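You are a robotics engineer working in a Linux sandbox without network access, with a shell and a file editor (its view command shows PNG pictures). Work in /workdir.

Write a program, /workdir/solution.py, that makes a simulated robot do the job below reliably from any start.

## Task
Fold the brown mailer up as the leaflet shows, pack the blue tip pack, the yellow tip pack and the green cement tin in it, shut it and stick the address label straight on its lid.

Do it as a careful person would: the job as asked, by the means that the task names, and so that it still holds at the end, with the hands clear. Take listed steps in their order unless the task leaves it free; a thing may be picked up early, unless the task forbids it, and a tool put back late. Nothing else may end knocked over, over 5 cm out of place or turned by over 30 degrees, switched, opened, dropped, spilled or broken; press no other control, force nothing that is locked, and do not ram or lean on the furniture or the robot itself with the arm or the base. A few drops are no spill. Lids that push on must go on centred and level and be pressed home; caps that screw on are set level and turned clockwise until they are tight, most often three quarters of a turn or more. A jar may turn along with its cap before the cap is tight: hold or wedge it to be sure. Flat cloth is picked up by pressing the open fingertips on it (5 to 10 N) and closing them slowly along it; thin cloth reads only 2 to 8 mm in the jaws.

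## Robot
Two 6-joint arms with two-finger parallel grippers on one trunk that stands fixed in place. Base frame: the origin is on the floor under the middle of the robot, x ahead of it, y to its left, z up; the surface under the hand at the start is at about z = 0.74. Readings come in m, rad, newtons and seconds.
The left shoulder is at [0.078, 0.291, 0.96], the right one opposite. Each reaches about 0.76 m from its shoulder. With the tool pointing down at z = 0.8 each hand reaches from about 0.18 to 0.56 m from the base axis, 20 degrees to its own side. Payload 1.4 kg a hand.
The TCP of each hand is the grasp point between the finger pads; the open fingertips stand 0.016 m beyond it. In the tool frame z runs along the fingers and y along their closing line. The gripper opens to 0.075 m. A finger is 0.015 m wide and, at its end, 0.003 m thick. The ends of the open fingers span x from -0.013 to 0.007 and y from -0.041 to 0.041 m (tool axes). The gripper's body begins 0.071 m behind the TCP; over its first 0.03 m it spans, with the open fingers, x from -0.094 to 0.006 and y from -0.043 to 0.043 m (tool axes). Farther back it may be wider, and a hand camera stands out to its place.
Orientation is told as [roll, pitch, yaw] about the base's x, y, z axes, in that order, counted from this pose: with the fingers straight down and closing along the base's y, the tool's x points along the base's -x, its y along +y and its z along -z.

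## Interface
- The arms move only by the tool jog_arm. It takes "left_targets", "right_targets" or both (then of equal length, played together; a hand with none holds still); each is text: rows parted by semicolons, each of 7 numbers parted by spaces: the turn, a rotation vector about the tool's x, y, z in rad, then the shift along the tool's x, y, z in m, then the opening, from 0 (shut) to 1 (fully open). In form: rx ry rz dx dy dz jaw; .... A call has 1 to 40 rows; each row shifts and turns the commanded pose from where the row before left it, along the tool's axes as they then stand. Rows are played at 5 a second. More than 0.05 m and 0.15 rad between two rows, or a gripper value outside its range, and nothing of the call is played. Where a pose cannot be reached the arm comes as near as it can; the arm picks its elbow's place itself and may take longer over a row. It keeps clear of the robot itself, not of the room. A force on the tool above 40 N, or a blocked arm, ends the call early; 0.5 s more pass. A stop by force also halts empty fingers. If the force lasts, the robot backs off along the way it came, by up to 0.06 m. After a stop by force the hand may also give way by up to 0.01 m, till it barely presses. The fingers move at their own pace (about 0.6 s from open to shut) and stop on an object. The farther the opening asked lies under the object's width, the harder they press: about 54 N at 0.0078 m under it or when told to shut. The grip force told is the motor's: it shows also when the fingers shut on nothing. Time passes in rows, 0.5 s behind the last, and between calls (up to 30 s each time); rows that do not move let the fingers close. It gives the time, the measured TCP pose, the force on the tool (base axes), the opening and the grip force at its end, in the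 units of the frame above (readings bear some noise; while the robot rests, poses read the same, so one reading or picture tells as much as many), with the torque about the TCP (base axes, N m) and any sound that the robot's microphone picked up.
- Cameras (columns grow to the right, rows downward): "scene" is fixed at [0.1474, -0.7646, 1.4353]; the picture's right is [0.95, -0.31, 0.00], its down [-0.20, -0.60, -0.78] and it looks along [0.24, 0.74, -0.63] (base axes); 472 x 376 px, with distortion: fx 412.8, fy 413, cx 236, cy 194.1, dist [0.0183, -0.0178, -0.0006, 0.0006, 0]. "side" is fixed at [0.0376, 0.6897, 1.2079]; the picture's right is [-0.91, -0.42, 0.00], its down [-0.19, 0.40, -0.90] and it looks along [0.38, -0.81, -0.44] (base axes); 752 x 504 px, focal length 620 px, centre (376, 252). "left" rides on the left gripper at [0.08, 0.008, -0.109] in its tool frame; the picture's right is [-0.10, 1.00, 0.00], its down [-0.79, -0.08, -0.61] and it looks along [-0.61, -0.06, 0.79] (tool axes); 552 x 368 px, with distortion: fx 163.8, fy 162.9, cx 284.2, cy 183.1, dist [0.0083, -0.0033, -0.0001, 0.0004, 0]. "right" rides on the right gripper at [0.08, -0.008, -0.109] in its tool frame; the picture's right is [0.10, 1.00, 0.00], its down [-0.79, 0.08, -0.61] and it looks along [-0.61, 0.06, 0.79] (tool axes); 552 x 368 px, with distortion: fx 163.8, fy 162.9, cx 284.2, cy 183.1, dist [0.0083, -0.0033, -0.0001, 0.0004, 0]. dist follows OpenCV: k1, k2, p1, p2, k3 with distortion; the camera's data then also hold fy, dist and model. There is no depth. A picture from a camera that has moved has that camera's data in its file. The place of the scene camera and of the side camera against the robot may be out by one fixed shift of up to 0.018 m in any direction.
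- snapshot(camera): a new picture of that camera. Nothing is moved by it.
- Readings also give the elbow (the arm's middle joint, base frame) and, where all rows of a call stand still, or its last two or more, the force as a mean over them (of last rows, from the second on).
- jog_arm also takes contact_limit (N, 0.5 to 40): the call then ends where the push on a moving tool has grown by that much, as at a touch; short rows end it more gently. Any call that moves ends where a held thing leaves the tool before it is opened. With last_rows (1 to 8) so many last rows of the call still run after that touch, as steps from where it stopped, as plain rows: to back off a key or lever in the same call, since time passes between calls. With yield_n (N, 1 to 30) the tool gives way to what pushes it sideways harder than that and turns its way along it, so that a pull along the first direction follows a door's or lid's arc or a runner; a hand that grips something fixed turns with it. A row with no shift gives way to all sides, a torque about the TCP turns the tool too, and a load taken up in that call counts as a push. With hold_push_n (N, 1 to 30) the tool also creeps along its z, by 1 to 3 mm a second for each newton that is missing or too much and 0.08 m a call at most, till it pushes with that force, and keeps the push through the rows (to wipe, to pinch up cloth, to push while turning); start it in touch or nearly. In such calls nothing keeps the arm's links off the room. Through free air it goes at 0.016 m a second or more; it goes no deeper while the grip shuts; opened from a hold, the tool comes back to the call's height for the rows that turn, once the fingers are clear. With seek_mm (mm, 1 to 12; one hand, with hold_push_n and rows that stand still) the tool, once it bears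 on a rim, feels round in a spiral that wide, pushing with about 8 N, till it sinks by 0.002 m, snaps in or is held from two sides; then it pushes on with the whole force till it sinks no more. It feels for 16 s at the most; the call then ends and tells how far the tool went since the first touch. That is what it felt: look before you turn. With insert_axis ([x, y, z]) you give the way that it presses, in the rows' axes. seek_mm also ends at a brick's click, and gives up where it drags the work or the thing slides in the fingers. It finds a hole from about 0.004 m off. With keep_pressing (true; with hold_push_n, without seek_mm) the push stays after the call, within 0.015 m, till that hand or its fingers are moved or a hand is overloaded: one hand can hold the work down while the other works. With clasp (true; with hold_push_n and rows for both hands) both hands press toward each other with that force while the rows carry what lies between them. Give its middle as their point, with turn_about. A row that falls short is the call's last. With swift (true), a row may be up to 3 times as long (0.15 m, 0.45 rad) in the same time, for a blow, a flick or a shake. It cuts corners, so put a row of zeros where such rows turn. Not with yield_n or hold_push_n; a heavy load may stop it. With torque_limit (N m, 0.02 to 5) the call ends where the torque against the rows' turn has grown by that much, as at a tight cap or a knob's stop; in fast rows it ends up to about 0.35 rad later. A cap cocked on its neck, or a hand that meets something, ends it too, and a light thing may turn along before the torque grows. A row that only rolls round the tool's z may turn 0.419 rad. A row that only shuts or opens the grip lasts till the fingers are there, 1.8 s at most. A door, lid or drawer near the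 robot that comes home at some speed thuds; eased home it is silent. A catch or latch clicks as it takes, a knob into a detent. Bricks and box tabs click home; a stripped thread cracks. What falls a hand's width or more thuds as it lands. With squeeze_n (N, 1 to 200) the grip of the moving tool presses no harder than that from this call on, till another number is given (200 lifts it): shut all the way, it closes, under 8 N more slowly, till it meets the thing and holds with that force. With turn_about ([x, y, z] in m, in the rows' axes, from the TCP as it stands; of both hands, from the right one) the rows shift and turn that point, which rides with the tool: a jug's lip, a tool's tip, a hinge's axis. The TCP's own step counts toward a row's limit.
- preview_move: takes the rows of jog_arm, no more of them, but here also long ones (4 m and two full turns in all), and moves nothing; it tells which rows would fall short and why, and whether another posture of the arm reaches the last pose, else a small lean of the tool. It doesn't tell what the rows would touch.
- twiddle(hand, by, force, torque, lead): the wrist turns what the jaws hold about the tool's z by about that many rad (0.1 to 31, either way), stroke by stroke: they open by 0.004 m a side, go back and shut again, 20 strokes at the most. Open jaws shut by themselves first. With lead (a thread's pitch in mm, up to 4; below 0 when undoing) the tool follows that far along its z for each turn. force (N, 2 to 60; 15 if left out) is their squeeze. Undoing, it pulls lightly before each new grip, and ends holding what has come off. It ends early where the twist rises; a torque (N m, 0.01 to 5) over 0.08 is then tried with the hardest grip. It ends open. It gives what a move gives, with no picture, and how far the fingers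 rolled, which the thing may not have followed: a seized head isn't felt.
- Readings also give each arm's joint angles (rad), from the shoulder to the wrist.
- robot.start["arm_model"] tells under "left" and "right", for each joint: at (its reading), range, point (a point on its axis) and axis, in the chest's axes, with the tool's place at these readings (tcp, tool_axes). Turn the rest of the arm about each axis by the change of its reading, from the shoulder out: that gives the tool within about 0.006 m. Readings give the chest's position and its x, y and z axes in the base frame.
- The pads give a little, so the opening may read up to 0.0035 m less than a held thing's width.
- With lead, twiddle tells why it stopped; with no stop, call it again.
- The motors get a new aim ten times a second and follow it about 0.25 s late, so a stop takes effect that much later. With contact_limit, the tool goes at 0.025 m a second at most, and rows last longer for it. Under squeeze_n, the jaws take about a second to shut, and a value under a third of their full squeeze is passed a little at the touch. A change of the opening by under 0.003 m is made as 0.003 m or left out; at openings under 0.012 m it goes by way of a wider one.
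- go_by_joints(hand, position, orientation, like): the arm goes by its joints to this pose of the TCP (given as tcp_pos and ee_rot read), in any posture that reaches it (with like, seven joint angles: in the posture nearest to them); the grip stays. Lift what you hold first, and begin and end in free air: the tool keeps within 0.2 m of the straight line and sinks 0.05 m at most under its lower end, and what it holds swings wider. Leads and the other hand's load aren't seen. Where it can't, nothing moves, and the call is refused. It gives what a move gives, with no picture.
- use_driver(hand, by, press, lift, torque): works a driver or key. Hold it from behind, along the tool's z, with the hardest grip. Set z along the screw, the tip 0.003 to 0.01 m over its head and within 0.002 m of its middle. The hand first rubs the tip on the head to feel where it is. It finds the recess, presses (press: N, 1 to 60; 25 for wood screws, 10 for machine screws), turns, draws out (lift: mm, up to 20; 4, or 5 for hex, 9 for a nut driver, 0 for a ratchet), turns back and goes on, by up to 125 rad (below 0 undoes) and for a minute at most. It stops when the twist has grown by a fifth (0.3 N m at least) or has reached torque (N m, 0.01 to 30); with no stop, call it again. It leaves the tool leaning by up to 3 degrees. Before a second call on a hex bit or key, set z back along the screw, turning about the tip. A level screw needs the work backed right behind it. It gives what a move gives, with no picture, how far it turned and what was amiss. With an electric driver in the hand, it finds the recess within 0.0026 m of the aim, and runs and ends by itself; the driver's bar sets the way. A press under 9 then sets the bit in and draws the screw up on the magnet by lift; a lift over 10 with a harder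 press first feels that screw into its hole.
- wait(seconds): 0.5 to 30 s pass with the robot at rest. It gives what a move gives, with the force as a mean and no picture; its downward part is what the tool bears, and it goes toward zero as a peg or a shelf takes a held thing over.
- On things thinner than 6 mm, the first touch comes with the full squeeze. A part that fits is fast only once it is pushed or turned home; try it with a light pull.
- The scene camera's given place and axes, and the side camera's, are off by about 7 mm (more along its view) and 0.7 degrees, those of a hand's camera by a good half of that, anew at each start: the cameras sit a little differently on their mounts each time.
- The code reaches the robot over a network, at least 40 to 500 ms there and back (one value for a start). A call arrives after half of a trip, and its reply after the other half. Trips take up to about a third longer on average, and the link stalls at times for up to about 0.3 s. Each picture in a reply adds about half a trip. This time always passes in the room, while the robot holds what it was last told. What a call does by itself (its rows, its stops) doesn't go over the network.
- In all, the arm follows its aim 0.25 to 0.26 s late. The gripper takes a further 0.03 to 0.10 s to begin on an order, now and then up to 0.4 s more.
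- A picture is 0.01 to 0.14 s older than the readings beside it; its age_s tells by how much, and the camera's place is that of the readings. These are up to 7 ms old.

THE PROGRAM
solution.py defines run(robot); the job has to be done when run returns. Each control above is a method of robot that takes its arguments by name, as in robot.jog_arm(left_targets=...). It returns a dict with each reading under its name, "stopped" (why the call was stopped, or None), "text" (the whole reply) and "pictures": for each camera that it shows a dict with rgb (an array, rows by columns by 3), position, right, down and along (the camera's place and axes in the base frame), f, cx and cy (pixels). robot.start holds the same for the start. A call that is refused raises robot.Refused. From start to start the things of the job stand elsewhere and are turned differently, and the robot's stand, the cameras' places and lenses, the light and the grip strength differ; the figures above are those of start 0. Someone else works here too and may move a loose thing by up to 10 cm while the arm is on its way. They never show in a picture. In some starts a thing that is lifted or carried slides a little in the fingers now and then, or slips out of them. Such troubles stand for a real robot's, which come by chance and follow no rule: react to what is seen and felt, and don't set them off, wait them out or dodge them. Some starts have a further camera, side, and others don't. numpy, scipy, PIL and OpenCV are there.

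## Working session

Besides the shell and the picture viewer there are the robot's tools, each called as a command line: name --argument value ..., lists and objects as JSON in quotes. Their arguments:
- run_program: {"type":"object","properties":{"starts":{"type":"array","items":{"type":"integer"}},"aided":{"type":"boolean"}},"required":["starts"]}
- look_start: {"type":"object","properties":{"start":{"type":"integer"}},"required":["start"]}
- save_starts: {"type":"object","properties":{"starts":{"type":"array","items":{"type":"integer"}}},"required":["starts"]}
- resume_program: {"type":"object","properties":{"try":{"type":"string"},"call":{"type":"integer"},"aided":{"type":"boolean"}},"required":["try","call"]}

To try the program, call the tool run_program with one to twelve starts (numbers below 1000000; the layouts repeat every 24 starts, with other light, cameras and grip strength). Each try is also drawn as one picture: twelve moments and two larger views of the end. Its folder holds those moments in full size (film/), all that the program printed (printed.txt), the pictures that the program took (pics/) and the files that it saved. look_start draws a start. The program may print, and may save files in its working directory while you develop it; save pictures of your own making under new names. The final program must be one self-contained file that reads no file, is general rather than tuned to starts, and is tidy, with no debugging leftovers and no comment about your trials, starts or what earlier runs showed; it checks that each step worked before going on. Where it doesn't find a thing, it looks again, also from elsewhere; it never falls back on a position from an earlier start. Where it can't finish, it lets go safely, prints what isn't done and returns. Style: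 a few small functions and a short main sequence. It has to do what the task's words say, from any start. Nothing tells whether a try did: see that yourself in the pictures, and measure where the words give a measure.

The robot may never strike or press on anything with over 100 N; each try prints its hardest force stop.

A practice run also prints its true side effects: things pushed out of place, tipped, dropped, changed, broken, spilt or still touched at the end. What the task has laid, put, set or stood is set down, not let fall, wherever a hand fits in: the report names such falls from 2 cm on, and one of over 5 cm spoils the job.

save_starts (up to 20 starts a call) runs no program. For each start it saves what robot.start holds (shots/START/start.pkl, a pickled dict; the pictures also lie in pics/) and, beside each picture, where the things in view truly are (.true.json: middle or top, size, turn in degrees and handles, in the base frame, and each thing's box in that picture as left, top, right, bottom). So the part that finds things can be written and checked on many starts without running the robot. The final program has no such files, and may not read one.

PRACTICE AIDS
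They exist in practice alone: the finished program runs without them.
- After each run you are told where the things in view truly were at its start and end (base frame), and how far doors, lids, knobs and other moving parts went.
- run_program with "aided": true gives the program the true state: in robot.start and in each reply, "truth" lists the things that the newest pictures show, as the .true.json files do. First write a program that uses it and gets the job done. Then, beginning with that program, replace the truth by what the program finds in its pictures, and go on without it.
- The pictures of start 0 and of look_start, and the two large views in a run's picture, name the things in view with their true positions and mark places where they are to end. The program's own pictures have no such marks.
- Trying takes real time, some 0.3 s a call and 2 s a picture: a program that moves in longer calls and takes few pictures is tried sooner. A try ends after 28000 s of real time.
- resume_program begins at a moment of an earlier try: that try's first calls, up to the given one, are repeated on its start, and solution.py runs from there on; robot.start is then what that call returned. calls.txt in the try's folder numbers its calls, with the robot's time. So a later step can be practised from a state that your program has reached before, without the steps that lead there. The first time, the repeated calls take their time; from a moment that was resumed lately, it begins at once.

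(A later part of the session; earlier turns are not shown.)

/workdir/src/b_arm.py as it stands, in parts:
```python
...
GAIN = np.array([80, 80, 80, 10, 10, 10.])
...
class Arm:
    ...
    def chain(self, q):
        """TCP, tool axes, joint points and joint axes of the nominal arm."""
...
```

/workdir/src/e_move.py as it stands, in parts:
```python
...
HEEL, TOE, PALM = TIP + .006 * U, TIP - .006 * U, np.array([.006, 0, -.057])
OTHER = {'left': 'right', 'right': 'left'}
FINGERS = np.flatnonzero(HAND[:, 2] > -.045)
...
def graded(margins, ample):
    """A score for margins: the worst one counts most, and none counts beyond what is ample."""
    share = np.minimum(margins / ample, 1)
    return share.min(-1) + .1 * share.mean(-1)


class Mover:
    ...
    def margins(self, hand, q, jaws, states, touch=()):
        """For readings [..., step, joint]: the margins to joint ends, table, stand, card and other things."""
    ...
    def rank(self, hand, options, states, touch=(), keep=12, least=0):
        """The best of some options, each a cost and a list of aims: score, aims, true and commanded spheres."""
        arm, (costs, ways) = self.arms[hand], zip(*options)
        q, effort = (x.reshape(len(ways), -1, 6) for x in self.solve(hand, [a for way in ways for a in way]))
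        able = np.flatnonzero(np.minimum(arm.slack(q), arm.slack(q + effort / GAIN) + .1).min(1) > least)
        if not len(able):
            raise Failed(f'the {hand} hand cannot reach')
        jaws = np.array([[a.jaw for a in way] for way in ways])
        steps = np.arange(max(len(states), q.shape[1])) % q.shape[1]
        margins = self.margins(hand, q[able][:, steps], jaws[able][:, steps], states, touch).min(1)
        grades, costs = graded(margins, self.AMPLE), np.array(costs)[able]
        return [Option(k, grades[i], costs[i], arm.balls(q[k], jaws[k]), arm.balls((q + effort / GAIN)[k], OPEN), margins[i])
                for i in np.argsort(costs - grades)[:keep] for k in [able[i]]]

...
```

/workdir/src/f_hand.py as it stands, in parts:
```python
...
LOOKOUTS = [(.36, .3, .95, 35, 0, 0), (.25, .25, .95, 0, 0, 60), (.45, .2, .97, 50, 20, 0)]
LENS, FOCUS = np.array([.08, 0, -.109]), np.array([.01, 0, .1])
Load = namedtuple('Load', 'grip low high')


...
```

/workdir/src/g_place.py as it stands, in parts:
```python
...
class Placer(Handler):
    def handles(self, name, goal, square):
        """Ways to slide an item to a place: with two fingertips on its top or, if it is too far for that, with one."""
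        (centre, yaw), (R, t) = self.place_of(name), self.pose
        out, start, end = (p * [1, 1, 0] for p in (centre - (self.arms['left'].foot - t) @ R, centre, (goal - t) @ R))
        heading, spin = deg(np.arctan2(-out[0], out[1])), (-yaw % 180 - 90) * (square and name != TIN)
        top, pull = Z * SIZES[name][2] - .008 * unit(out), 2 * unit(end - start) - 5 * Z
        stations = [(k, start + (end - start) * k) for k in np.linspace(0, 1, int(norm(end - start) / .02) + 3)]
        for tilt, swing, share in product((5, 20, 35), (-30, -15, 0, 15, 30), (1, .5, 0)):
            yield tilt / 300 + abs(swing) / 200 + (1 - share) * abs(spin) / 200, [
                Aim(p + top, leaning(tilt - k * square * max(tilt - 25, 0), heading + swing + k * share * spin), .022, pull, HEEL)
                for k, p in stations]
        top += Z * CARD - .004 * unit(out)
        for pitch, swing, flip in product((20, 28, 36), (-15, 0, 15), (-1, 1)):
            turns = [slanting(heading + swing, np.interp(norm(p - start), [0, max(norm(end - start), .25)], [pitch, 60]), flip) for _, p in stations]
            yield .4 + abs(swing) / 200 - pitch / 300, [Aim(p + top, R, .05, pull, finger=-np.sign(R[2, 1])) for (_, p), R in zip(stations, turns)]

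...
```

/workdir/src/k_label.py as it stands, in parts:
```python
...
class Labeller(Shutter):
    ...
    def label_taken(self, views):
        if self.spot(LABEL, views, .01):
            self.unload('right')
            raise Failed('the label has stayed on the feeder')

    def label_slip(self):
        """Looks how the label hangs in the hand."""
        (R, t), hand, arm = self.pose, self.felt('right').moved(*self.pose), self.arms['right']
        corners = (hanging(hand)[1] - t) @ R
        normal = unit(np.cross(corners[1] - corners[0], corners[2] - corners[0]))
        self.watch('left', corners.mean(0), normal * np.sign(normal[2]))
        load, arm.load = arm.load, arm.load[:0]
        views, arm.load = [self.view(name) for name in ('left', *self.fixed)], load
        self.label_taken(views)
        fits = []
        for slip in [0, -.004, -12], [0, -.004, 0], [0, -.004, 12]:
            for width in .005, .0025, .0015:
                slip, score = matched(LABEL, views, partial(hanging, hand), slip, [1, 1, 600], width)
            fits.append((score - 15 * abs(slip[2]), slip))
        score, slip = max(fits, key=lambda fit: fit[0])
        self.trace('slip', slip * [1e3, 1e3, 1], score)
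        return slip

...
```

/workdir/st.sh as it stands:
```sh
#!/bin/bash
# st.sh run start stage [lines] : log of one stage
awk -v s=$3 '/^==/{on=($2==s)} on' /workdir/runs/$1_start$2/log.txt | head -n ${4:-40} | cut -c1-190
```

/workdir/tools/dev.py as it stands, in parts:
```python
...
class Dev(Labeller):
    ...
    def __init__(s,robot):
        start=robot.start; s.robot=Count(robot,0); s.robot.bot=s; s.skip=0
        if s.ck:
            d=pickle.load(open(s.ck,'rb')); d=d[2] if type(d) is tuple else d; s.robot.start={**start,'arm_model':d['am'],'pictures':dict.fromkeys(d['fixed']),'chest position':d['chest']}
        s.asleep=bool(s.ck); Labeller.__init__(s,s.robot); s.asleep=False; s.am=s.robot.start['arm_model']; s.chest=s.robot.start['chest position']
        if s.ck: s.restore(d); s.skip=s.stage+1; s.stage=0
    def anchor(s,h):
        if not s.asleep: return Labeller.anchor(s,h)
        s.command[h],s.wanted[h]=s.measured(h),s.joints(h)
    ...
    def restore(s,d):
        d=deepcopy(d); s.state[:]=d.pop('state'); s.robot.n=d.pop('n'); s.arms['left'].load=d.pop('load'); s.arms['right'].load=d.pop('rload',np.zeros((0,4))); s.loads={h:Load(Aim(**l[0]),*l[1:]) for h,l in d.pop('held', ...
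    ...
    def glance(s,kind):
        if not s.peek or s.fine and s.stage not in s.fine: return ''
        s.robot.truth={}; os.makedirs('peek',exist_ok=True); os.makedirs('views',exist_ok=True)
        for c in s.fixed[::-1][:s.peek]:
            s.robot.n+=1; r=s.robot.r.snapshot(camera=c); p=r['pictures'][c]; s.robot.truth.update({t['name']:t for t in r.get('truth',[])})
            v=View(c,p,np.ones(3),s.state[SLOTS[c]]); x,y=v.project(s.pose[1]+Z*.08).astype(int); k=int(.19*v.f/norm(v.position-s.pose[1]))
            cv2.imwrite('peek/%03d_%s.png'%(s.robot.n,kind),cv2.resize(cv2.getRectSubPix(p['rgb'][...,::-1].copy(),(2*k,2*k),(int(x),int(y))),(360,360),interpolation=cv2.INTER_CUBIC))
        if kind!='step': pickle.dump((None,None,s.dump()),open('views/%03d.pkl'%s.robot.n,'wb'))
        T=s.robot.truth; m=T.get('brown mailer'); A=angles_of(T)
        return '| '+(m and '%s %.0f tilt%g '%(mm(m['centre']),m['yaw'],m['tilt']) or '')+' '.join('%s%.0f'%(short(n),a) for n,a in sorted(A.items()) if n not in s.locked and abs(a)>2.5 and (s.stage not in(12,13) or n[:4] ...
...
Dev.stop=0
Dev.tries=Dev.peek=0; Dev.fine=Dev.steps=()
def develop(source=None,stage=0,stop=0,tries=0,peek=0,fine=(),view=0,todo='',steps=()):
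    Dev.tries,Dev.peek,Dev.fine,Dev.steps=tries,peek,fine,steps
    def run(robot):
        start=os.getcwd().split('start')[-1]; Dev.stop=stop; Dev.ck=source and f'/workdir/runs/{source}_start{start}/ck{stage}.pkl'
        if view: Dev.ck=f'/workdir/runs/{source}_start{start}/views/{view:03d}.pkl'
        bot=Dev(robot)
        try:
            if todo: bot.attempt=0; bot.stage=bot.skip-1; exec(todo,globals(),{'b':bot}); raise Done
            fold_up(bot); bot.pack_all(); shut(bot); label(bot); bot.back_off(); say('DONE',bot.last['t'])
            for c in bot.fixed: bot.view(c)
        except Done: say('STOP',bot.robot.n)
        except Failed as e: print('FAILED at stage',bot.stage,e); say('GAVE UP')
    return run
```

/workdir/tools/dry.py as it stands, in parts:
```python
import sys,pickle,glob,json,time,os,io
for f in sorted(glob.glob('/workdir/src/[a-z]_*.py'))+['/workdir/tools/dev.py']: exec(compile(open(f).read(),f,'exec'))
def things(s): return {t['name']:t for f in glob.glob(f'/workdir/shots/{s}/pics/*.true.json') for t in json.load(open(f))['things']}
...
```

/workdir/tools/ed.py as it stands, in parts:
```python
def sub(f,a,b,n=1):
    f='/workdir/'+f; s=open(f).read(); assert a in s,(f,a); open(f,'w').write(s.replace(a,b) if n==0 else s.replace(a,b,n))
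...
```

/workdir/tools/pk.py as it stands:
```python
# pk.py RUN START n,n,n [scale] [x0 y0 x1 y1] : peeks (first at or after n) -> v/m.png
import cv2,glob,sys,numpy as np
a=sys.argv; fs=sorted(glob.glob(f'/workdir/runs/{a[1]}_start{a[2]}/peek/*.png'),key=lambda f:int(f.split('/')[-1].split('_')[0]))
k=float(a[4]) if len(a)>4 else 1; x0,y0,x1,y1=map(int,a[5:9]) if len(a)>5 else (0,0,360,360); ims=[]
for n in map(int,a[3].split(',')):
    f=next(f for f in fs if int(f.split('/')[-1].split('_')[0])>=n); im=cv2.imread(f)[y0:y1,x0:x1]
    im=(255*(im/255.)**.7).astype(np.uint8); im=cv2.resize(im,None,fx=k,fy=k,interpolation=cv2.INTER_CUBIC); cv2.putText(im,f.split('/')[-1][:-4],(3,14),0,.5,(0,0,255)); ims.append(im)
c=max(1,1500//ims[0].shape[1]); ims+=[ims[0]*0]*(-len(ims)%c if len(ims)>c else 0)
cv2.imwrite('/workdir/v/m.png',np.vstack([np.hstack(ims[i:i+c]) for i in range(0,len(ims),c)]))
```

```bash
cd /workdir && cat > /tmp/e.py <<'E'
from ed import *
sub('src/k_label.py','''        self.label_taken(views)
        fits = []
''','''        self.label_taken(views)
        for view in views:
            view.free = view.open    # Here, what is dark is the hand and not the feeder.
        fits = []
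''')
sub('src/e_move.py','''        grades, costs = graded(margins, self.AMPLE), np.array(costs)[able]
''','''        tcp, R = arm.chain((q + effort / GAIN)[able])[:2]
        margins[:, 2] = np.minimum(margins[:, 2], (tcp + R @ LENS - OFF_STAND)[..., ::2].max(2).min(1) + .005)
        grades, costs = graded(margins, self.AMPLE), np.array(costs)[able]
''')
sub('src/e_move.py','''OTHER = {''','''LENS, FOCUS = np.array([.08, 0, -.109]), np.array([.01, 0, .1])
OFF_STAND = np.array([.187, 0, .869])    # No command may put a hand's camera both behind and below this.
OTHER = {''')
sub('src/f_hand.py','''LENS, FOCUS = np.array([.08, 0, -.109]), np.array([.01, 0, .1])
''','')
sub('src/g_place.py','''product((5, 20, 35), (-30, -15, 0, 15, 30), (1, .5, 0)):
            yield tilt / 300''','''product((-10, 5, 20, 35), (-30, -15, 0, 15, 30), (1, .5, 0)):
            yield abs(tilt) / 300''')
sub('tools/dev.py','''        if s.ck: s.restore(d); s.skip=s.stage+1; s.stage=0
''','''        if s.ck: s.restore(d); s.skip=s.stage+1; s.stage=0
        if s.noside: s.fixed=['scene']
''')
sub('tools/dev.py','Dev.tries=Dev.peek=0;','Dev.tries=Dev.peek=Dev.noside=0;')
sub('tools/dev.py',"todo='',steps=()):\n","todo='',steps=(),noside=0):\n    Dev.noside=noside\n")
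sub('tools/dev.py',"for c in s.fixed[::-1][:s.peek]:","for c in ['side','scene'][:s.peek]:")
E
PYTHONPATH=tools python3 /tmp/e.py; cat src/h_fold.py
```

```text
# ---------------------------------------------------------------- folding

BEHIND = .017
ON_BASE = [(abs(u) * 2, (u, v)) for u, v in product((-.06, -.03, 0, .03, .06), (-.02, .01, .04))]
NEAR_FRONT = [(abs(u + .03) * 2, (u, v)) for u, v in product((-.07, -.05, -.03), (-.035, -.015))]
NEAR_BACK = [(abs(u) * 2 + (v < .06) * .05, (u, v)) for u, v in product((-.07, -.05, -.03, 0, .03, .05, .07), (.035, .09))]
AROUND_BACK = [(abs(u) * 2 + .1, (u, v)) for u, v in product((-.06, -.04, .04, .06), (-.01, .15, .19))]
MIDDLE = [(abs(u) * 2 + abs(v) * 3, (u, v)) for u, v in product((-.06, -.03, 0, .03, .06), (0, .02))]


def pad_on(name, angles, along, flip, tilt, angle, lean, depth=0., jaw=.03):
    """The pad of the rear finger behind a flap's free edge, its tip reaching by depth past that edge."""
    hinge, axis, way, up = crease(name, angles, 0)
    out, face = crease(name, angles, angle)[2:]
    leaning = turn(-axis, lean)
    R = leaning @ turn(way, tilt) @ axes(-up, axis * flip)
    corner = TIP - .006 * U * np.sign(np.round(R[:, 0] @ leaning @ up, 3))
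    down = -leaning @ up if face @ leaning @ up > 0 else -out
    edge = hinge + axis * along + out * PANELS[name].reach() - face * CARD / 2
    return Aim(edge + depth * down, R, jaw, point=corner, finger=np.sign(R[:, 1] @ way))


def pads_along(name, angles, alongs, fuss=1):
    """Places along a flap's edge and turns of the hand, with their costs."""
    return [(cost + fuss * abs(tilt) / 300, partial(pad_on, name, dict(angles), along, flip, tilt))
            for (cost, along), flip, tilt in product(alongs, (1, -1), (0, -12, 12, -24, 24, -36, 36))]


def sweeping(pad, angle, lean=25):
    """A pad on the back of a flap that stands at this angle."""
    aim = pad(angle, np.interp(angle, [15, 60, 120, 165], [lean, 20, 5, 3]), .013)
    return aim.by(Z * max(.002 - aim.p[2], 0))


def pinch_on(name, point, inward, flip, slant, angles):
    """Shut fingertips at a point of a panel, given on the flat blank; they point inward, turned by slant."""
    R, t = fold(angles)[name]
    return Aim(R @ [*point, CARD / 2] + t, R @ turn(Z, slant) @ axes(inward, np.cross(Z, inward) * flip))


def swung(grip, wall, given, angle, weight):
    """A firm grip on an ear, given for one angle of its wall, at another one. It bends the crease and bears down by a weight."""
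    hinge, axis = crease(wall, {})[:2]
    aim = grip.turned(hinge, axis, angle - given)
    moment = np.interp(angle, [0, 15, 35], [0, .36, .22])
    under = np.array([aim.p[0], hinge[1] - np.sign(hinge[1]) * moment / weight, aim.p[2]])
    return aim.on(aim.R.T @ (under - aim.tcp)).but(force=-weight * Z)


class Folder(Placer):
    upright = False

    def pry(self, hand, name, alongs, spots, angle):
        """Lifts a flap off the table by the friction of a pad on its edge, until its crease takes a set."""
        def at(pad, a):
            way, face = crease(name, flat, a)[2:]
            return pad(a, 5 - .3 * a, jaw=.045).but(force=(-way + .3 * face * min(1, a / 14)) * push)
        flat, push = {}, 6.5
        pads, out = pads_along(name, flat, alongs, 6), crease(name, flat, 0)[2]
        pad = pads[self.team(hand, [(cost, [at(pad, 0), at(pad, angle)]) for cost, pad in pads],
                             [{name: 0}, {name: angle}], flap(name), spots, 4 * out)][1]
        start = pad(0, 5, jaw=.045)
        self.approach(hand, start.by(out * .01 + Z * .03))
        self.move(**{hand: [start.by(out * .006 + Z * .004), start.by(out * .005, force=-3 * Z)]}, step=.01, push=1.5)
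        floor = Z * self.felt(hand).p[2]
        self.trace('floor', hand)
        ramp = (.004, 1, 1.5), (.002, 2, 1), (0, 3, 1), (0, 3, 10), (0, push, 10)
        self.move(**{hand: [start.by(floor + out * d, force=-inward * out - down * Z) for d, inward, down in ramp]}, push=1.5, brace=True)
        self.trace('seated', hand)
        self.move(**{hand: [at(pad, a).by(floor) for a in steps(0, angle, 3)]}, step=.006, push=1.5, brace=True)
        self.trace('pried', hand)
        end = self.aim(hand).but(force=NONE)
        self.move(**{hand: [end.by(out * .008), end.by(out * .03 + Z * .015)]}, brace=True)
        self.check(flap(name)[-1], .55 * (angle - 11), 9)

    def get_behind(self, hand, at, start, out):
        behind = at(start).by(out * BEHIND)
        self.approach(hand, behind.by(Z * .04))
        self.move(**{hand: [behind, at(start)]}, step=.01)

    def overbend(self, hand, name, alongs, spots, angle):
        """Pushes a flap that stands off the table over onto its neighbour, and lets it come back upright."""
        start, out = self.angles[name], crease(name, self.angles, 0)[2]
        pads, marks = pads_along(name, self.angles, alongs), np.linspace(start, angle, 6)
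        at = partial(sweeping, pads[self.team(hand, [(cost, [sweeping(pad, a) for a in marks]) for cost, pad in pads],
                                              [{name: a} for a in marks], flap(name), spots, 3 * out)][1])
        self.get_behind(hand, at, start, out)
        self.follow(hand, at, steps(start, angle, 14), 14)
        self.trace('over', hand)
        self.move(**{hand: [at(a) for a in steps(angle, angle * .44, 10)]}, brace=True)
        self.move(**{hand: at(angle * .44).by(out * .005 + Z * .04)})
        self.check(name, angle * .51, angle * .4)

    def swing_front(self):
        """Pinches the raised right front ear, and swings the front wall up by it until its crease takes a set."""
        def held(pad, raised, a):
            return swung(pad(raised, 90 - raised, .018, CARD).on(TIP).but(jaw=0), 'front', low, a, -3)

        def under(pad, raised, a):
            return pad(a, 90 - raised, .013)
        ear, low = 'right front ear', self.angles['front']
        start, pads = self.angles[ear], pads_along(ear, {'front': low}, [(0, 0)], 2)
        ways = [(cost + (raised - 50) / 100 + (43 - top) / 40, pad, raised, top)
                for (cost, pad), raised, top in product(pads, (50, 58, 66, 74), (43, 37))]
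        options = [(cost, [under(*way, start).by(U * BEHIND), held(*way, low), held(*way, top)]) for cost, *way, top in ways]
        pad, raised, top = ways[self.team('right', options, [{}, {ear: 55}, {ear: 55, 'front': 40}], ['front', ear], NEAR_FRONT)][1:]
        under, held = partial(under, pad, raised), partial(held, pad, raised)
        self.get_behind('right', under, start, U)
        shut = held(low).on(TIP).but(force=NONE)
        self.move(right=[under(a) for a in steps(start, raised - 10, 12)] + [shut.but(jaw=.012), shut], step=.01, squeeze=200)
        self.grasped('right')
        self.move(right=[held(a) for a in steps(low, top, 4)])
        self.trace('swung', 'right')
        self.move(right=[held(a).on(TIP).but(force=NONE) for a in steps(top, 18, 8)])
        self.let_go('right', back=.04)
        self.angles[ear] = max(start, .55 * (raised - 3))
        self.check('front', .55 * (top - 11), 9)

    def flatten_ear(self):
        """Pushes the front wall upright, pinches the ear that has raised it and sets that ear flat again."""
        def at(pad, a):
            return sweeping(pad, a).by(U * np.interp(a, [50, 85], [0, .014]))

        def pinched(pad, a):
            hinge, axis = crease(ear, {'front': 85})[:2]
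            return pad(85, 5, .015, CARD).on(TIP).by(.026 * U, jaw=0).turned(hinge, axis, a)
        ear, start, pads = 'right front ear', self.angles['front'], pads_along('front', {}, [(0, -.092)], 20)
        options = [(cost, [at(pad, start), at(pad, 50), pinched(pad, -30)]) for cost, pad in pads]
        pad = pads[self.team('right', options, [{}, {'front': 50}, {'front': 85}], ['front', ear], NEAR_FRONT, -3 * V)][1]
        self.get_behind('right', partial(at, pad), start, -V)
        self.follow('right', partial(at, pad), steps(start, 85, 14))
        self.move(right=[pinched(pad, 0).but(jaw=.02, force=2.5 * V + U), pinched(pad, 0).but(force=2 * V)], step=.006, squeeze=200, brace=True)
        self.grasped('right')
        eased = pinched(pad, -10)
        self.move(right=[eased, pinched(pad, -30), eased, eased.but(jaw=.04), eased.by(Z * .035, jaw=.04)])
        self.angles[ear] = 0
        self.check('front', 45, 15)

    def stand_front(self):
        """The front wall is too stiff to be pried off the table, so one of its ears serves as a handle."""
        ear = 'right front ear'
        self.settle()
        if self.angles['front'] < 9:
            if self.angles[ear] < 15:
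                self.pry('right', ear, [(0, -.012), (.05, 0)], NEAR_FRONT, 54)
            self.swing_front()
        if self.angles[ear] > 9:
            self.flatten_ear()
        if self.angles['front'] < 60:
            self.overbend('right', 'front', [(abs(u) * 2, u) for u in (-.07, -.05, -.03, .03, .05, .07)], ON_BASE, 148)

    def turn_front_ear(self, hand):
        """Pinches an ear of the standing front wall and turns it in, far past square, so that it stays in."""
        def at(flip, slant, a):
            return pinch_on(ear, (SIDES[hand] * .128, -.111), V, flip, slant, {'front': self.angles['front'] + 5, ear: a})
        ear, far = hand + ' front ear', [(0, (-SIDES[hand] * u, v)) for u, v in ((.06, 0), (.06, .1), (.135, 0))]
        self.settle()
        start, wall = self.angles[ear], {'front': self.angles['front'] + 5}
        ways = list(product((1, -1), range(-30, 31, 10), (max(start, first) for first in (10, 22, 34))))
        options = [((abs(slant) + first) / 200, [at(flip, slant, a) for a in np.linspace(first, 157, 5)]) for flip, slant, first in ways]
        *way, first = ways[self.team(hand, options, [{**wall, ear: a} for a in np.linspace(start, 157, 5)], [ear, 'front'], far)]
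        at = partial(at, *way)
        astride = at(first).but(p=at((start + first) / 2).p, jaw=.045)
        self.approach(hand, astride.by(-astride.R[:, 2] * .04))
        self.move(**{hand: [astride, at(first)]}, step=.01, squeeze=200)
        self.grasped(hand)
        self.move(**{hand: [at(a) for a in steps(first, 157, 10)]})
        self.trace('turned', hand)
        free = at(85).but(jaw=.025)
        self.move(**{hand: [at(a) for a in steps(157, 85, 10)] + [free, free.by(-free.R[:, 2] * .04)]})
        self.check(ear, 82, 60)

    def stand_back_ear(self, hand):
        ear, alongs = hand + ' back ear', [(0, SIDES[hand] * .008)]
        self.settle()
        if self.angles[ear] < 9:
            self.pry(hand, ear, alongs, NEAR_BACK, 50)
        self.overbend(hand, ear, alongs, NEAR_BACK + AROUND_BACK, 176)

    def start_side(self, hand):
        """Raises an inner wall, pushes it upright, pinches it and lifts the outer wall by it."""
        def lifted(pad, a, upright=90):
            hinge = crease(top, {outer: a})[0]
            return pad(upright, 90 - upright, .018, CARD).on(TIP).by(hinge - PANELS[top].hinge, jaw=0)
        out, (outer, top, inner) = SIDES[hand] * U, flap(hand + ' outer')
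        self.settle()
        if self.angles[outer] > 20:
            return
        if self.angles[top] + self.angles[inner] < 9:
            self.pry(hand, top, [(0, 0), (.1, .025), (.1, -.025)], MIDDLE, 55)
        start, pads = self.angles[outer] + self.angles[top] + self.angles[inner], pads_along(top, {}, [(0, 0)], 3)
        ways = [(cost + (25 - lean) / 60, pad, partial(sweeping, pad, lean=lean)) for (cost, pad), lean in product(pads, (25, 17, 10))]
        options = [(cost, [at(start).by(out * BEHIND), lifted(pad, 0), lifted(pad, 88)]) for cost, pad, at in ways]
        states = [{}, {top: 90, inner: 0}, {outer: 88, top: 2, inner: 0}]
        pad, at = ways[self.team(hand, options, states, flap(outer), MIDDLE, 3 * out)][1:]
        self.get_behind(hand, at, start, out)
        self.follow(hand, at, steps(start, 88, 16))
        self.move(**{hand: [lifted(pad, 5).but(jaw=.015), lifted(pad, 5)]}, step=.01, squeeze=200, brace=True)
        self.grasped(hand)
        self.follow(hand, partial(lifted, pad), steps(5, 88, 14))
        end = lifted(pad, 50, 70)
        self.move(**{hand: [lifted(pad, 70, 80), end, end.but(jaw=.05), end.by(-end.R[:, 2] * .04, jaw=.05)]}, brace=True)
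        self.angles.update({top: 4, inner: 19})
        self.check(outer, 39, 20)

    def raise_back(self, hand, angle):
        """Pinches a standing back ear, takes the back wall over from the other hand and swings it up to an angle.
        The ear may turn a little in the pinch, so the hand looks and makes up for that."""
        def at(tilt, splay, a):
            grip = Aim([s * .095, .034, .036], leaning(90 - start + tilt))
            return swung(grip.turned([s * .095, .0563, 0], s * Z, np.interp(a - start, [0, 25], [ajar, splay])), 'back', 90, a, 6)
        s, ear, start = SIDES[hand], hand + ' back ear', self.angles['back']
        ajar, ways, marks = 90 - self.angles[ear], list(product(range(-15, 31, 5), (0, 8, 16, 22))), np.linspace(start, angle, 8)
        options = [((tilt + 2 * splay) / 200, [at(tilt, splay, a) for a in marks]) for tilt, splay in ways]
        way = ways[self.pick(hand, options, [{'back': a} for a in marks], [ear, 'back'])]
        self.pinch(hand, at(*way, start))
        if self.keeper:
            self.let_go(self.keeper, back=.04, up=.03)
            clear = [(2 * d, [self.aim(self.keeper).by(-V * d)]) for d in (.002, .015, .03, .045)]
            self.move(**{self.keeper: clear[self.pick(self.keeper, clear, [{'back': angle + 4}], [])][1]})
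        self.keeper = hand
        self.move(**{hand: [at(*way, a) for a in steps(start, angle, 4)]})
        self.trace('swung', hand)
        self.angles.update({'back': angle, ear: 90 - way[1] * .8})
        self.look(OTHER[hand], 'scene', spans={'back': (angle - 20, angle)})
        if self.angles['back'] < angle - 3:
            self.move(**{hand: [at(*way, a) for a in steps(angle, min(2 * angle - 1 - self.angles['back'], angle + 10), 4)]})
            self.trace('swung', hand)
            self.angles['back'] = angle

    def draw_walls(self, clamp):
        """The left hand draws the front wall upright with one fingertip on its ear, and sets the other tip on the back ear."""
        def edge(wall, point, angle):
            R, t = fold({**self.angles, wall: angle})[f'left {wall} ear']
            return R @ [*point, CARD / 2] + t

        def at(lean, a, share=0., weight=4):
            span = edge('back', (-.122, .1256), 88) - front(88)
            x, y = turn(span, -lean) @ unit(np.cross(span, -Z)), unit(span)
            return Aim(front(a) + share * span, np.c_[x, y, np.cross(x, y)], norm(span) - CARD, -weight * Z,
                       TIP + V * norm(span) * (share - .5))
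        front, start, leans = partial(edge, 'front', (-.139, -.1168)), self.angles['front'], (0, 6, 12, 18)
        options = [(lean / 100, [at(lean, a) for a in (start, 88)]) for lean in leans]
        at = partial(at, leans[self.pick('left', options, [{}, {'front': 88}], ['front', 'left front ear', 'left back ear'], clamp)])
        self.touch_down('left', at(start), push=2)
        self.trace('on', 'left')
        self.move(left=[at(a).but(force=V * .7 - 4 * Z) for a in steps(start, 88, 3)] + [at(88, .75, 12)], push=3)
        self.trace('both', 'left')
        if norm(self.felt('left').p - self.aim('left').p) > .008:
            raise Failed('the fingertips have missed the ears')
        self.angles.update(back=88, front=88)

    def stand_walls(self):
        """Brings front and back wall upright, and keeps them so by pinching both right ears where their ends meet.
        One hand holds on all the while, or the lid's weight would tip the mailer over."""
        clamp = Aim([.097, .003, .028], leaning(31))
        if not self.keeper:
            self.settle()
            self.park('right')
        if self.angles['back'] < (75 if self.keeper == 'right' else 0 if self.keeper else 30):
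            self.raise_back('left', max(self.angles['back'] + 3, 45))
        if self.keeper != 'right':
            self.raise_back('right', 88)
        self.draw_walls(clamp)
        self.keeper, slack = 'left', self.aim('right').on(TIP).but(force=NONE)
        self.move(right=[slack, slack.but(jaw=.03), clamp.but(jaw=.03), clamp], step=.012, squeeze=200)
        self.grasped('right')
        self.keeper = 'right'
        self.move(right=clamp.but(force=-13 * Z))
        self.let_go('left', self.goal['left'].jaw + .004)
        self.angles.update(dict.fromkeys(['right front ear', 'right back ear'], 89))
        self.look('left', *self.fixed, spans={'front': (60, 95), 'back': (40, 95)})
        if min(self.angles['front'], self.angles['back']) < 82 - 4 * self.attempt:
            raise Failed('the walls are not held upright')
        self.upright = True

    def roll(self, hand):
        """Pushes a side flap up and over the ears, squeezes its inner wall against the outer one and presses it home."""
        def state(a):
            outer = min(a - bent, 90)
            top = np.interp(a - outer, [0, 90, 180], [0, 25, 70])
            return dict(zip(parts, (outer, top, a - outer - top)))

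        def at(v, tilt, a):
            R, t = fold(state(a))[parts[2]]
            point = R @ [s * np.interp(a, [75, 110], [.234, .226]), palm(v, tilt).on(TIP).p[1], -np.interp(a, [150, 200], [.003, 0])] + t
            lean = np.interp(a, [60, 110, 190, 245], [35, 25, 20, 0])
            hand_axes = turn(s * V, lean) @ leaning(tilt)
            jaw = (np.interp(a, [166, 182, 200], [.12, .1, .098]) - s * point[0]) / np.cos(rad(lean))
            jaw = np.interp(a, [65, 115], [0, OPEN]) if a < 180 else jaw
            inward = -s * U * np.interp(a, [170, 190, 230, 250], [0, 1.5, 1.5, 0])
            return Aim(point, hand_axes, np.clip(jaw, 0, OPEN), inward, finger=-s * np.sign(hand_axes[0, 1]))

        def palm(v, tilt):
            return Aim([s * .095, v, .077], leaning(tilt), .013, point=PALM)
        s, parts, ears = SIDES[hand], flap(hand + ' outer'), [hand + ' front ear', hand + ' back ear']
        bent = self.angles[parts[1]] + self.angles[parts[2]]
        start, ways = self.angles[parts[0]] + bent, list(product((-.034, -.038), (33, 37)))
        marks = np.linspace(start, 265, 8)
        options = [(tilt / 15 - 100 * v, [at(v, tilt, a) for a in marks] + [palm(v, tilt)]) for v, tilt in ways]
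        way = ways[self.pick(hand, options, [state(a) for a in (*marks, 265)], parts + ears)]
        at = partial(at, *way)
        self.get_behind(hand, at, start, s * U)
        self.steady(OTHER[hand])
        self.angles.update(state(150))
        try:
            self.follow(hand, at, [a for a in steps(start, 180, 17) if start < 175] + [194, 208, 222, 236, 250], 20)
            self.move(**{hand: self.aim(hand).on(TIP).but(jaw=0, force=NONE)}, squeeze=200)
            self.grasped(hand, .005, .016)
            self.latch(hand, palm(*way).by(U * (self.felt(hand).p[0] - s * .095)))
        except Failed:
            reached = min(range(60, 251, 10), key=lambda a: norm(at(a).tcp - self.felt(hand).tcp))
            self.move(**{hand: [at(a) for a in steps(reached, min(reached, 120), 15)]})
            raise
        self.locked.update(dict.fromkeys(parts + ears + ['front', 'back'], 89.6))
        self.angles.update(self.locked)

    def latch(self, hand, home):
        """Presses a rolled wall down with the palm while the fingers let it go and squeeze it in turn, till its tabs click."""
        light, firm, clicks = home.but(force=-9 * Z), home.but(force=V * 2 - 33 * Z), self.clicks
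        prying = firm.turned(home.p, -SIDES[hand] * V, 7).but(force=firm.force)
        self.move(**{hand: [self.aim(hand).but(jaw=home.jaw), home.by(Z * .008), home.by(Z * .003), light]}, step=.005, push=5)
        for squeeze in 7, 25, 15, 25, 200, 7, 25:
            shut = [light] + [light.but(jaw=0)] * 6 + [firm.but(jaw=0)] * 2
            try:
                for way in shut, [prying.but(jaw=0)] + [prying.but(jaw=.017)] * 3:
                    self.move(**{hand: way}, push=4, squeeze=squeeze)
                    self.trace('press', hand)
                if self.clicks == clicks:
                    self.move(**{hand: [firm.but(jaw=.035)] * 2}, push=4)
                    self.trace('press', hand)
            except Failed:
                self.move(**{OTHER[hand]: self.aim(OTHER[hand]).but(force=-13 * Z)})
                if norm(self.felt(hand).on(PALM).p - home.p) > .04:
                    raise
            if self.clicks > clicks:
                return self.move(**{hand: home.but(force=-13 * Z, jaw=0)}, squeeze=30)
        raise Failed(f'the {hand} wall has not clicked home')

    def keeps(self, hand):
        """Whether a hand that is to keep the mailer in shape still has card between its fingers."""
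        return self.keeper == hand and .0008 < self.width(hand) < .016

    def close_side(self, hand):
        """Rolls a side wall in while the other hand holds the mailer down, and takes over from that hand."""
        self.move(**{OTHER[hand]: self.aim(OTHER[hand]).but(force=-13 * Z)})
        if self.locked:
            self.look(hand, 'scene', spans={hand + ' outer': (20, 70)})
        self.roll(hand)
        self.keeper = hand
        self.let_go(OTHER[hand], back=.08)

    def close_first_side(self):
        if self.keeper == 'right' and not self.keeps('right'):
            self.keeper, self.upright = None, False
        if not self.upright:
            self.stand_walls()
        if not self.locked:
            self.close_side('left')

    def close_last_side(self):
        if 'right outer' not in self.locked:
            if not self.keeps('left'):
                self.keeper = None
                self.pinch('left', self.holds('left')[0][1], high=.016)
                self.keeper = 'left'
            self.close_side('right')
        self.keeper = None
        self.let_go('right', back=.08)
```

```bash
cd /workdir && for s in 154 159 166 150; do echo "## $s"; ./st.sh 157 $s 4 | cut -c1-190 | head -24; done; echo "## 158"; ./st.sh 157 158 12 | cut -c1-200 | head -22;  ./st.sh 157 158 7 | cut -c1-200 | tail -3; ./st.sh 157 158 8 | cut -c1-200 | tail -3
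```

```text
## 154
== 4 stand_front call 92 t 137.2
  pair 0 18 0.71 [26 38 57 117] 0.99 [26 131 146 83] [43]
  look 95 l q0.98 n129 [390 -20] -88.7 err[0 -2] 0.5 
  look 98 r q0.99 n143 [391 -17] -88.6 err[1 1] 0.6 
  floor 99 r [155 -86 0] d[3 -3 0] F[0 0 -3] w45.4 | [386 -22 741] -89 tilt0 
  seated 101 r [147 -84 1] d[-1 -1 1] F[-7 0 -11] w46.0 | [386 -22 741] -89 tilt0 
  pried 103 r [125 -85 44] d[-2 -2 1] F[-5 0 -5] w46.0 | [386 -22 741] -89 tilt0 rfe55
  look 108 lrs q0.98 n448 [391 -19] -88.7 err[1 -1] 0.5 rfe25(24)
  pair 5 203 0.22 [33 26 39 15] 1.03 [27 107 25 186] [38]
  look 112 l q0.97 n165 [391 -18] -88.9 err[0 0] 0.3 
  look 115 r q0.96 n104 [391 -16] -88.5 err[0 2] 0.7 
  pinch 117 r [110 -97 33] d[1 -2 -1] F[0 0 1] w2.1 | [386 -22 741] -89 tilt0 rfe66
  swung 119 r [111 -131 51] d[2 -1 1] F[0 0 3] w2.1 | [386 -22 741] -89 tilt0 FR37 rfe66
  look 125 lrs q0.98 n479 [391 -18] -88.7 err[0 0] 0.5 FR15(16) rfe36(36)
  pair 7 147 0.62 [29 19 42 192] 0.24 [22 157 14 94] [50]
  look 128 l q0.93 n130 [392 -18] -88.6 err[1 0] 0.6 
  look 131 r q0.98 n132 [391 -18] -88.6 err[1 0] 0.6 
  follow 85 r [106 -63 61] d[0 0 -1] F[0 0 0] w30.1 | [393 -20 741] -85 tilt0 FR14 rfe34
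  pinch 139 r [115 -47 62] d[-3 14 2] F[0 0 1] w0.0 | [393 -20 741] -85 tilt0 FR14 rfe34
  FAILED 140 the right hand missed its grip
  look 148 lrsS q0.98 n1036 [397 -17] -85.0 err[0 -1] 0.2 
  look 152 lrsS q0.98 n1035 [397 -17] -84.9 err[1 -1] 0.3 
  found btp 0.45 [404 286] 166 err [-2 0] -0.5
  found ytp 0.55 [515 317] 67 err [-1 -2] 0.8
## 159
== 4 stand_front call 79 t 159.0
  pair 0 57 0.67 [26 56 57 35] 1.00 [26 148 147 56] [41]
  look 82 l q0.97 n128 [397 5] -79.8 err[-1 -1] 0.3 
  look 85 r q0.97 n143 [398 5] -79.8 err[1 -1] 0.2 
  floor 86 r [153 -84 2] d[0 -1 2] F[0 0 -4] w45.3 | [398 4 741] -80 tilt0 
  seated 88 r [145 -82 2] d[-2 1 1] F[-6 0 -11] w45.7 | [398 4 741] -80 tilt0 
  pried 90 r [125 -82 44] d[-2 1 -1] F[-5 0 -4] w45.7 | [398 4 741] -80 tilt0 rfe52
  look 95 lrs q0.97 n423 [397 5] -79.6 err[0 -1] 0.4 rfe25(24)
  pair 3 235 0.00 [30 64 40 1] 1.01 [26 147 17 57] [130]
  look 97 r q0.85 n134 [397 8] -79.6 err[0 2] 0.4 
  pinch 99 r [114 -96 32] d[1 -1 1] F[-1 0 -1] w2.1 | [398 4 741] -80 tilt0 rfe58
  swung 101 r [115 -130 49] d[1 -1 1] F[0 0 3] w2.1 | [398 4 741] -80 tilt0 FR36 rfe58
  look 107 lrs q0.97 n470 [397 6] -79.7 err[-1 0] 0.3 FR16(16) rfe32(32)
  pair 7 148 0.63 [30 35 42 54] 0.26 [23 154 16 24] [47]
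  look 110 l q0.93 n117 [398 6] -79.6 err[1 0] 0.4 
  look 113 r q0.99 n122 [398 6] -79.6 err[1 0] 0.4 
  follow 85 r [103 -43 70] d[-3 20 9] F[0 0 0] w30.1 | [409 9 741] -72 tilt0 FR19 rfe30
  pinch 121 r [115 -45 64] d[-3 17 4] F[0 0 0] w0.0 | [409 9 741] -72 tilt0 FR19 rfe30
  FAILED 122 the right hand missed its grip
  look 130 lrsS q0.95 n947 [408 11] -72.4 err[-1 0] -0.4 
  look 134 lrsS q0.95 n947 [408 11] -72.4 err[0 0] -0.4 
  found btp 0.46 [408 298] 3 err [0 0] 0.1
  found ytp 0.45 [469 227] 178 err [1 0] 0.3
  found gct 0.41 [577 286] 0 err [-1 -1] -68.0
## 166
== 4 stand_front call 108 t 174.1
  pair 0 17 0.69 [26 28 57 113] 0.93 [26 135 147 64] [42]
  look 111 l q0.98 n121 [390 -13] -92.4 err[1 -2] -0.3 
  look 114 r q0.98 n145 [390 -10] -92.3 err[1 1] -0.2 
  floor 115 r [154 -85 0] d[1 -2 0] F[0 0 -2] w45.0 | [389 -10 741] -92 tilt0 
  seated 117 r [148 -83 0] d[0 0 0] F[-7 0 -10] w45.6 | [389 -10 741] -92 tilt0 
  pried 119 r [126 -84 44] d[-1 -1 0] F[-5 0 -4] w45.6 | [389 -10 741] -92 tilt0 rfe55
  look 124 lrs q0.98 n435 [390 -12] -92.3 err[1 -1] -0.2 rfe25(25)
  pair 2 212 0.22 [21 12 39 34] 1.01 [25 58 22 146] [44]
  look 128 l q0.96 n153 [389 -11] -92.5 err[0 0] -0.4 
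  look 131 r q0.98 n82 [389 -10] -92.2 err[0 2] -0.2 
  pinch 133 r [115 -96 31] d[1 -1 0] F[-1 0 0] w2.1 | [389 -10 741] -92 tilt0 rfe58
  swung 135 r [116 -130 50] d[3 -1 1] F[-1 0 3] w2.1 | [389 -10 741] -92 tilt0 FR43 rfe59
  look 141 lrs q0.94 n407 [390 -11] -92.3 err[1 0] -0.2 FR18(18) rfe31(32)
  pair 7 141 0.71 [33 16 42 192] 0.18 [22 159 13 31] [51]
  look 144 l q0.95 n133 [391 -11] -92.3 err[2 0] -0.2 
  look 147 r q0.99 n137 [390 -11] -92.3 err[1 0] -0.2 
  follow 85 r [98 -59 62] d[-8 4 0] F[2 3 0] w30.6 | [389 -10 741] -92 tilt0 FR88 rfe31
  pinch 155 r [113 -62 62] d[-5 0 2] F[1 2 -2] w1.9 | [390 -10 741] -92 tilt0 FR85
  look 160 lrs q0.91 n444 [391 -12] -92.2 err[2 -1] -0.1 FR45(46) rfe0(2)
  pair 12 82 0.36 [59 36 41 72] 0.82 [26 136 16 92] [48]
  look 164 l q0.99 n123 [389 -12] -92.3 err[0 0] -0.2 
  look 167 r q0.85 n110 [389 -11] -92.0 err[0 1] 0.1 
  follow 148 r [70 -12 41] d[0 -6 6] F[-2 3 -6] w30.4 | [390 -10 741] -92 tilt0 FR140 lfe-9 rfe-11
## 150
== 4 stand_front call 66 t 107.5
  pair 0 56 0.68 [26 81 57 101] 0.97 [25 200 148 77] [50]
  look 69 l q0.98 n146 [437 -20] -89.5 err[0 -2] -0.9 
  look 72 r q0.99 n149 [437 -18] -89.2 err[-1 1] -0.6 
  floor 73 r [155 -86 1] d[3 -3 1] F[0 0 -3] w45.5 | [436 -19 741] -89 tilt0 
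  seated 75 r [147 -84 1] d[-1 -1 0] F[-6 0 -11] w45.9 | [436 -19 741] -89 tilt0 
  pried 77 r [125 -83 46] d[-2 0 2] F[-5 0 -5] w45.9 | [436 -19 741] -89 tilt0 rfe56
  look 82 lrs q0.98 n442 [438 -20] -89.3 err[0 -1] -0.7 rfe24(26)
  pair 18 225 0.34 [31 51 42 22] 0.97 [24 200 17 77] [134]
  look 84 r q0.94 n158 [437 -17] -89.3 err[0 1] -0.7 
  pinch 86 r [115 -89 34] d[1 0 1] F[-1 0 -2] w2.2 | [436 -19 741] -89 tilt0 rfe57
  swung 88 r [115 -129 48] d[1 1 2] F[-1 0 2] w1.9 | [436 -19 742] -89 tilt0 FR42 rfe58
  look 94 lrs q0.95 n457 [438 -19] -89.4 err[0 0] -0.8 FR17(18) rfe30(31)
  pair 7 140 0.73 [32 54 42 181] 0.23 [21 204 12 108] [51]
  look 97 l q0.95 n133 [440 -19] -89.3 err[2 -1] -0.7 
  look 100 r q0.96 n134 [438 -19] -89.3 err[1 -1] -0.6 
  follow 85 r [102 -60 63] d[-4 3 2] F[1 3 -1] w30.3 | [440 -19 741] -87 tilt0 FR81 rfe29
  pinch 108 r [113 -56 62] d[-5 6 2] F[0 2 -1] w1.9 | [440 -19 741] -87 tilt0 FR84
  look 113 lrs q0.92 n420 [441 -19] -87.4 err[-1 -1] -0.7 FR44(45) rfe0(0)
  pair 5 188 0.32 [34 104 17 58] 0.36 [25 192 11 157] [45]
  look 117 l q1.00 n138 [440 -19] -87.6 err[-1 -1] -1.0 
  look 120 r q0.99 n144 [441 -17] -87.2 err[-1 1] -0.6 
  follow 148 r [70 -12 42] d[0 -6 8] F[-2 3 -5] w30.3 | [440 -19 741] -87 tilt0 FR138 lfe-6 rfe-7
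  over 130 r [70 -12 42] d[0 -6 8] F[-2 3 -5] w30.3 | [440 -19 741] -87 tilt0 FR138 lfe-6 rfe-8
## 158
== 12 close_first_side call 338 t 575.2
  pair 14 0 0.33 [49 119 12 71] 0.46 [237 123 166 142] [346]
  look 341 l q0.85 n110 [396 35] -89.7 err[-1 -1] 0.6 rbe72(89)
  pinch 342 l [-95 89 25] d[1 -1 2] F[0 0 0] w1.9 | [398 33 742] -90 tilt0 FR72 lbe89 lfe81 li27 lo37 rbe89
  swung 344 l [-101 18 42] d[0 -2 1] F[1 1 -8] w1.9 | [398 33 741] -90 tilt0 BA44 FR72 lbe74 lfe81 li27 lo37 rbe89
  look 347 rs q0.84 n270 [397 35] -89.4 err[0 -1] 0.9 BA45(44) lbe77(74) rbe72(89)
  pair 16 0 0.68 [41 86 5 54] 0.75 [51 119 -6 131] [98]
  look 349 r q0.96 n92 [398 34] -89.5 err[1 -2] 0.8 rbe72(89)
  pinch 350 r [102 65 69] d[0 -1 28] F[-3 2 -9] w1.9 | [400 35 741] -89 tilt0 BA44 FR72 lbe74 lfe81 li27 lo37 rbe74
  FAILED 351 the right hand has run into the card
  look 357 lrsS q0.83 n503 [398 37] -88.9 err[1 -1] 0.4 lt7(-0)
  look 361 lrsS q0.85 n502 [398 37] -88.9 err[1 -1] 0.5 ri20
  pair 16 0 0.65 [40 88 5 54] 0.75 [51 119 -4 131] [96]
  look 363 r q0.98 n86 [398 36] -88.8 err[1 -1] 0.6 
  pinch 364 r [101 65 40] d[-1 -1 -1] F[0 0 0] w1.9 | [399 35 741] -89 tilt0 BA44 FR72 lbe74 lfe81 li27 lo37 rbe72
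  pair 1 0 0.62 [111 77 14 160] 0.65 [66 187 -4 55] [133]
  swung 368 r [93 20 37] d[-2 0 0] F[0 1 -7] w1.9 | [399 35 742] -89 tilt0 BA88 FR72 lbe82 lfe81 li27 lo36 rbe90 rfe81
  look 371 ls q0.89 n238 [398 37] -88.8 err[1 -1] 0.5 BA88(88) lbe77(82) lo35(36) rbe90(90)
  pair 0 0 0.85 [89 150 -1 171] 0.87 [40 72 -6 134] [23]
  look 373 l q0.94 n188 [396 37] -89.4 err[-1 -1] -0.1 
  on 374 l [-101 -32 73] d[2 2 0] F[0 0 -4] w44.8 | [399 35 741] -89 tilt0 BA88 FR73 lbe82 lfe82 li27 lo36 rbe90 rfe81
  both 376 l [-99 23 71] d[3 3 2] F[0 0 -13] w45.1 | [399 35 741] -89 tilt0 BA88 FR89 lbe82 lfe86 li27 lo36 rbe90 rfe84
  follow 176 l [-55 86 9] d[1 -1 3] F[0 0 -3] w30.0 
  over 222 l [-55 86 9] d[1 -1 3] F[0 0 -3] w30.0 
  look 227 lrs q0.91 n316 [395 30] -85.3 err[1 0] 1.0 lbe90(91)
  follow 176 r [55 87 9] d[-1 0 3] F[-1 1 -3] w30.0 
  over 258 r [55 87 9] d[-1 0 3] F[-1 1 -3] w30.0 
  look 263 lrs q0.93 n432 [395 30] -85.3 err[1 0] 1.0 rbe71(92)
```

```bash
cd /workdir && for d in runs/157_start*; do s=${d##*start}; echo "$s: $(./st.sh 157 $s 4 200 | grep -E 'swung|follow 85|FAILED' | sed -E 's/^ *//; s/ r \[[^]]*\]//; s/ w[0-9.]+ \|//; s/tilt0 //' | cut -c1-70 | tr '\n' ';')"; done; ./st.sh 157 154 4 200 | sed -n 24,44p | cut -c1-150; python3 tools/pk.py 157 154 121,137,141 0.9 2>&1 | tail -1; ls runs/157_start154/peek | sed -n 1,14p | tr '\n' ' '
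```

```text
146: swung 130 d[2 1 0] F[-1 -1 3] [401 -23 741] -90 FR43 rfe51;follow 85 d[1 -5 1] F[0 3 0] [411 -21 741] -84 FR65 rfe25;
150: swung 88 d[1 1 2] F[-1 0 2] [436 -19 742] -89 FR42 rfe58;follow 85 d[-4 3 2] F[1 3 -1] [440 -19 741] -87 FR81 rfe29;
151: swung 93 d[2 0 -1] F[0 0 3] [444 -15 741] -88 FR42 rfe51;follow 85 d[-4 -1 0] F[1 3 0] [446 -16 741] -87 FR79 rfe25;
152: swung 128 d[3 0 1] F[-1 -1 2] [402 -20 741] -92 FR43 rfe51;follow 85 d[-1 2 0] F[1 3 0] [404 -20 741] -91 FR82 rfe27;
153: swung 101 d[0 0 0] F[0 0 3] [452 -130 741] -89 FR43 rfe50;follow 85 d[-2 3 1] F[1 3 1] [456 -129 741] -86 FR80 rfe25;
154: swung 119 d[2 -1 1] F[0 0 3] [386 -22 741] -89 FR37 rfe66;follow 85 d[0 0 -1] F[0 0 0] [393 -20 741] -85 FR14 rfe34;FAILED 140 the right hand missed its grip;follow 85 d[1 -3 0] F[0 3 1] [404 -18 741] -78 FR62 rfe33;
156: swung 88 d[-2 3 -3] F[1 0 4] [416 -78 742] -81 FR42 rfe58;follow 85 d[-3 2 1] F[1 3 -1] [420 -77 741] -78 FR82 rfe30;
157: swung 114 d[0 0 1] F[0 0 3] [396 -23 742] -87 FR42 rfe50;follow 85 d[-2 5 1] F[1 3 0] [402 -22 741] -83 FR78 rfe25;
158: swung 119 d[1 -1 0] F[0 0 3] [392 28 741] -88 FR43 rfe50;follow 85 d[-6 0 0] F[1 4 -1] [396 27 741] -85 FR77 rfe27;
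159: swung 101 d[1 -1 1] F[0 0 3] [398 4 741] -80 FR36 rfe58;follow 85 d[-3 20 9] F[0 0 0] [409 9 741] -72 FR19 rfe30;FAILED 122 the right hand missed its grip;follow 85 d[1 0 2] F[0 3 0] [411 12 741] -71 FR67 rfe30;
164: swung 108 d[2 -1 -2] F[0 0 4] [394 -4 741] -89 FR36 rfe59;follow 85 d[-3 3 0] F[1 3 0] [398 -4 741] -86 FR81 rfe32;
166: swung 135 d[3 -1 1] F[-1 0 3] [389 -10 741] -92 FR43 rfe59;follow 85 d[-8 4 0] F[2 3 0] [389 -10 741] -92 FR88 rfe31;
  found ytp 0.55 [515 317] 67 err [-1 -2] 0.8
  found gct 0.46 [621 273] 0 err [-2 2] 80.2
  pair 7 146 0.59 [27 28 42 180] 0.25 [22 160 15 94] [48]
  look 163 l q0.95 n129 [397 -18] -85.3 err[1 -2] -0.1 
  look 166 r q0.98 n129 [397 -16] -84.5 err[0 0] 0.7 
  follow 85 r [107 -66 62] d[1 -3 0] F[0 3 1] w30.3 | [404 -18 741] -78 tilt0 FR62 rfe33
  pinch 175 r [123 -63 59] d[5 -1 0] F[-1 2 0] w2.2 | [405 -17 741] -77 tilt0 FR60 rfe-8
  NOTE 177 stopped in row 7 (right hand): the held thing left the tool; the commanded pose is now the measured one
  anchor 179 right [0 0 0] 0.8
  look 187 lrsS q0.91 n649 [409 -13] -77.4 err[0 0] 0.8 FR31(30) rfe1(2)
  pair 17 79 0.32 [37 64 20 64] 0.47 [20 190 24 96] [43]
  look 190 l q0.99 n136 [410 -13] -77.3 err[0 0] 0.9 
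  look 193 r q0.97 n118 [409 -12] -77.0 err[0 1] 1.2 
  follow 148 r [50 -10 43] d[0 -4 8] F[-2 3 -6] w30.3 | [405 -17 741] -78 tilt0 FR139 lfe-7 rfe-9
  over 204 r [50 -10 43] d[0 -4 8] F[-2 3 -6] w30.3 | [405 -17 741] -78 tilt0 FR139 lfe-8 rfe-10
  look 210 lrs q0.97 n401 [410 -12] -77.3 err[0 1] 0.9 FR72(74) rfe1(-4)
100_floor.png 102_seated.png 104_pried.png 118_pinch.png 120_swung.png 138_follow.png 140_pinch.png 174_follow.png 176_pinch.png 204_follow.png 205_over.png 421_pinch.png 423_swung.png 429_pinch.png 
```

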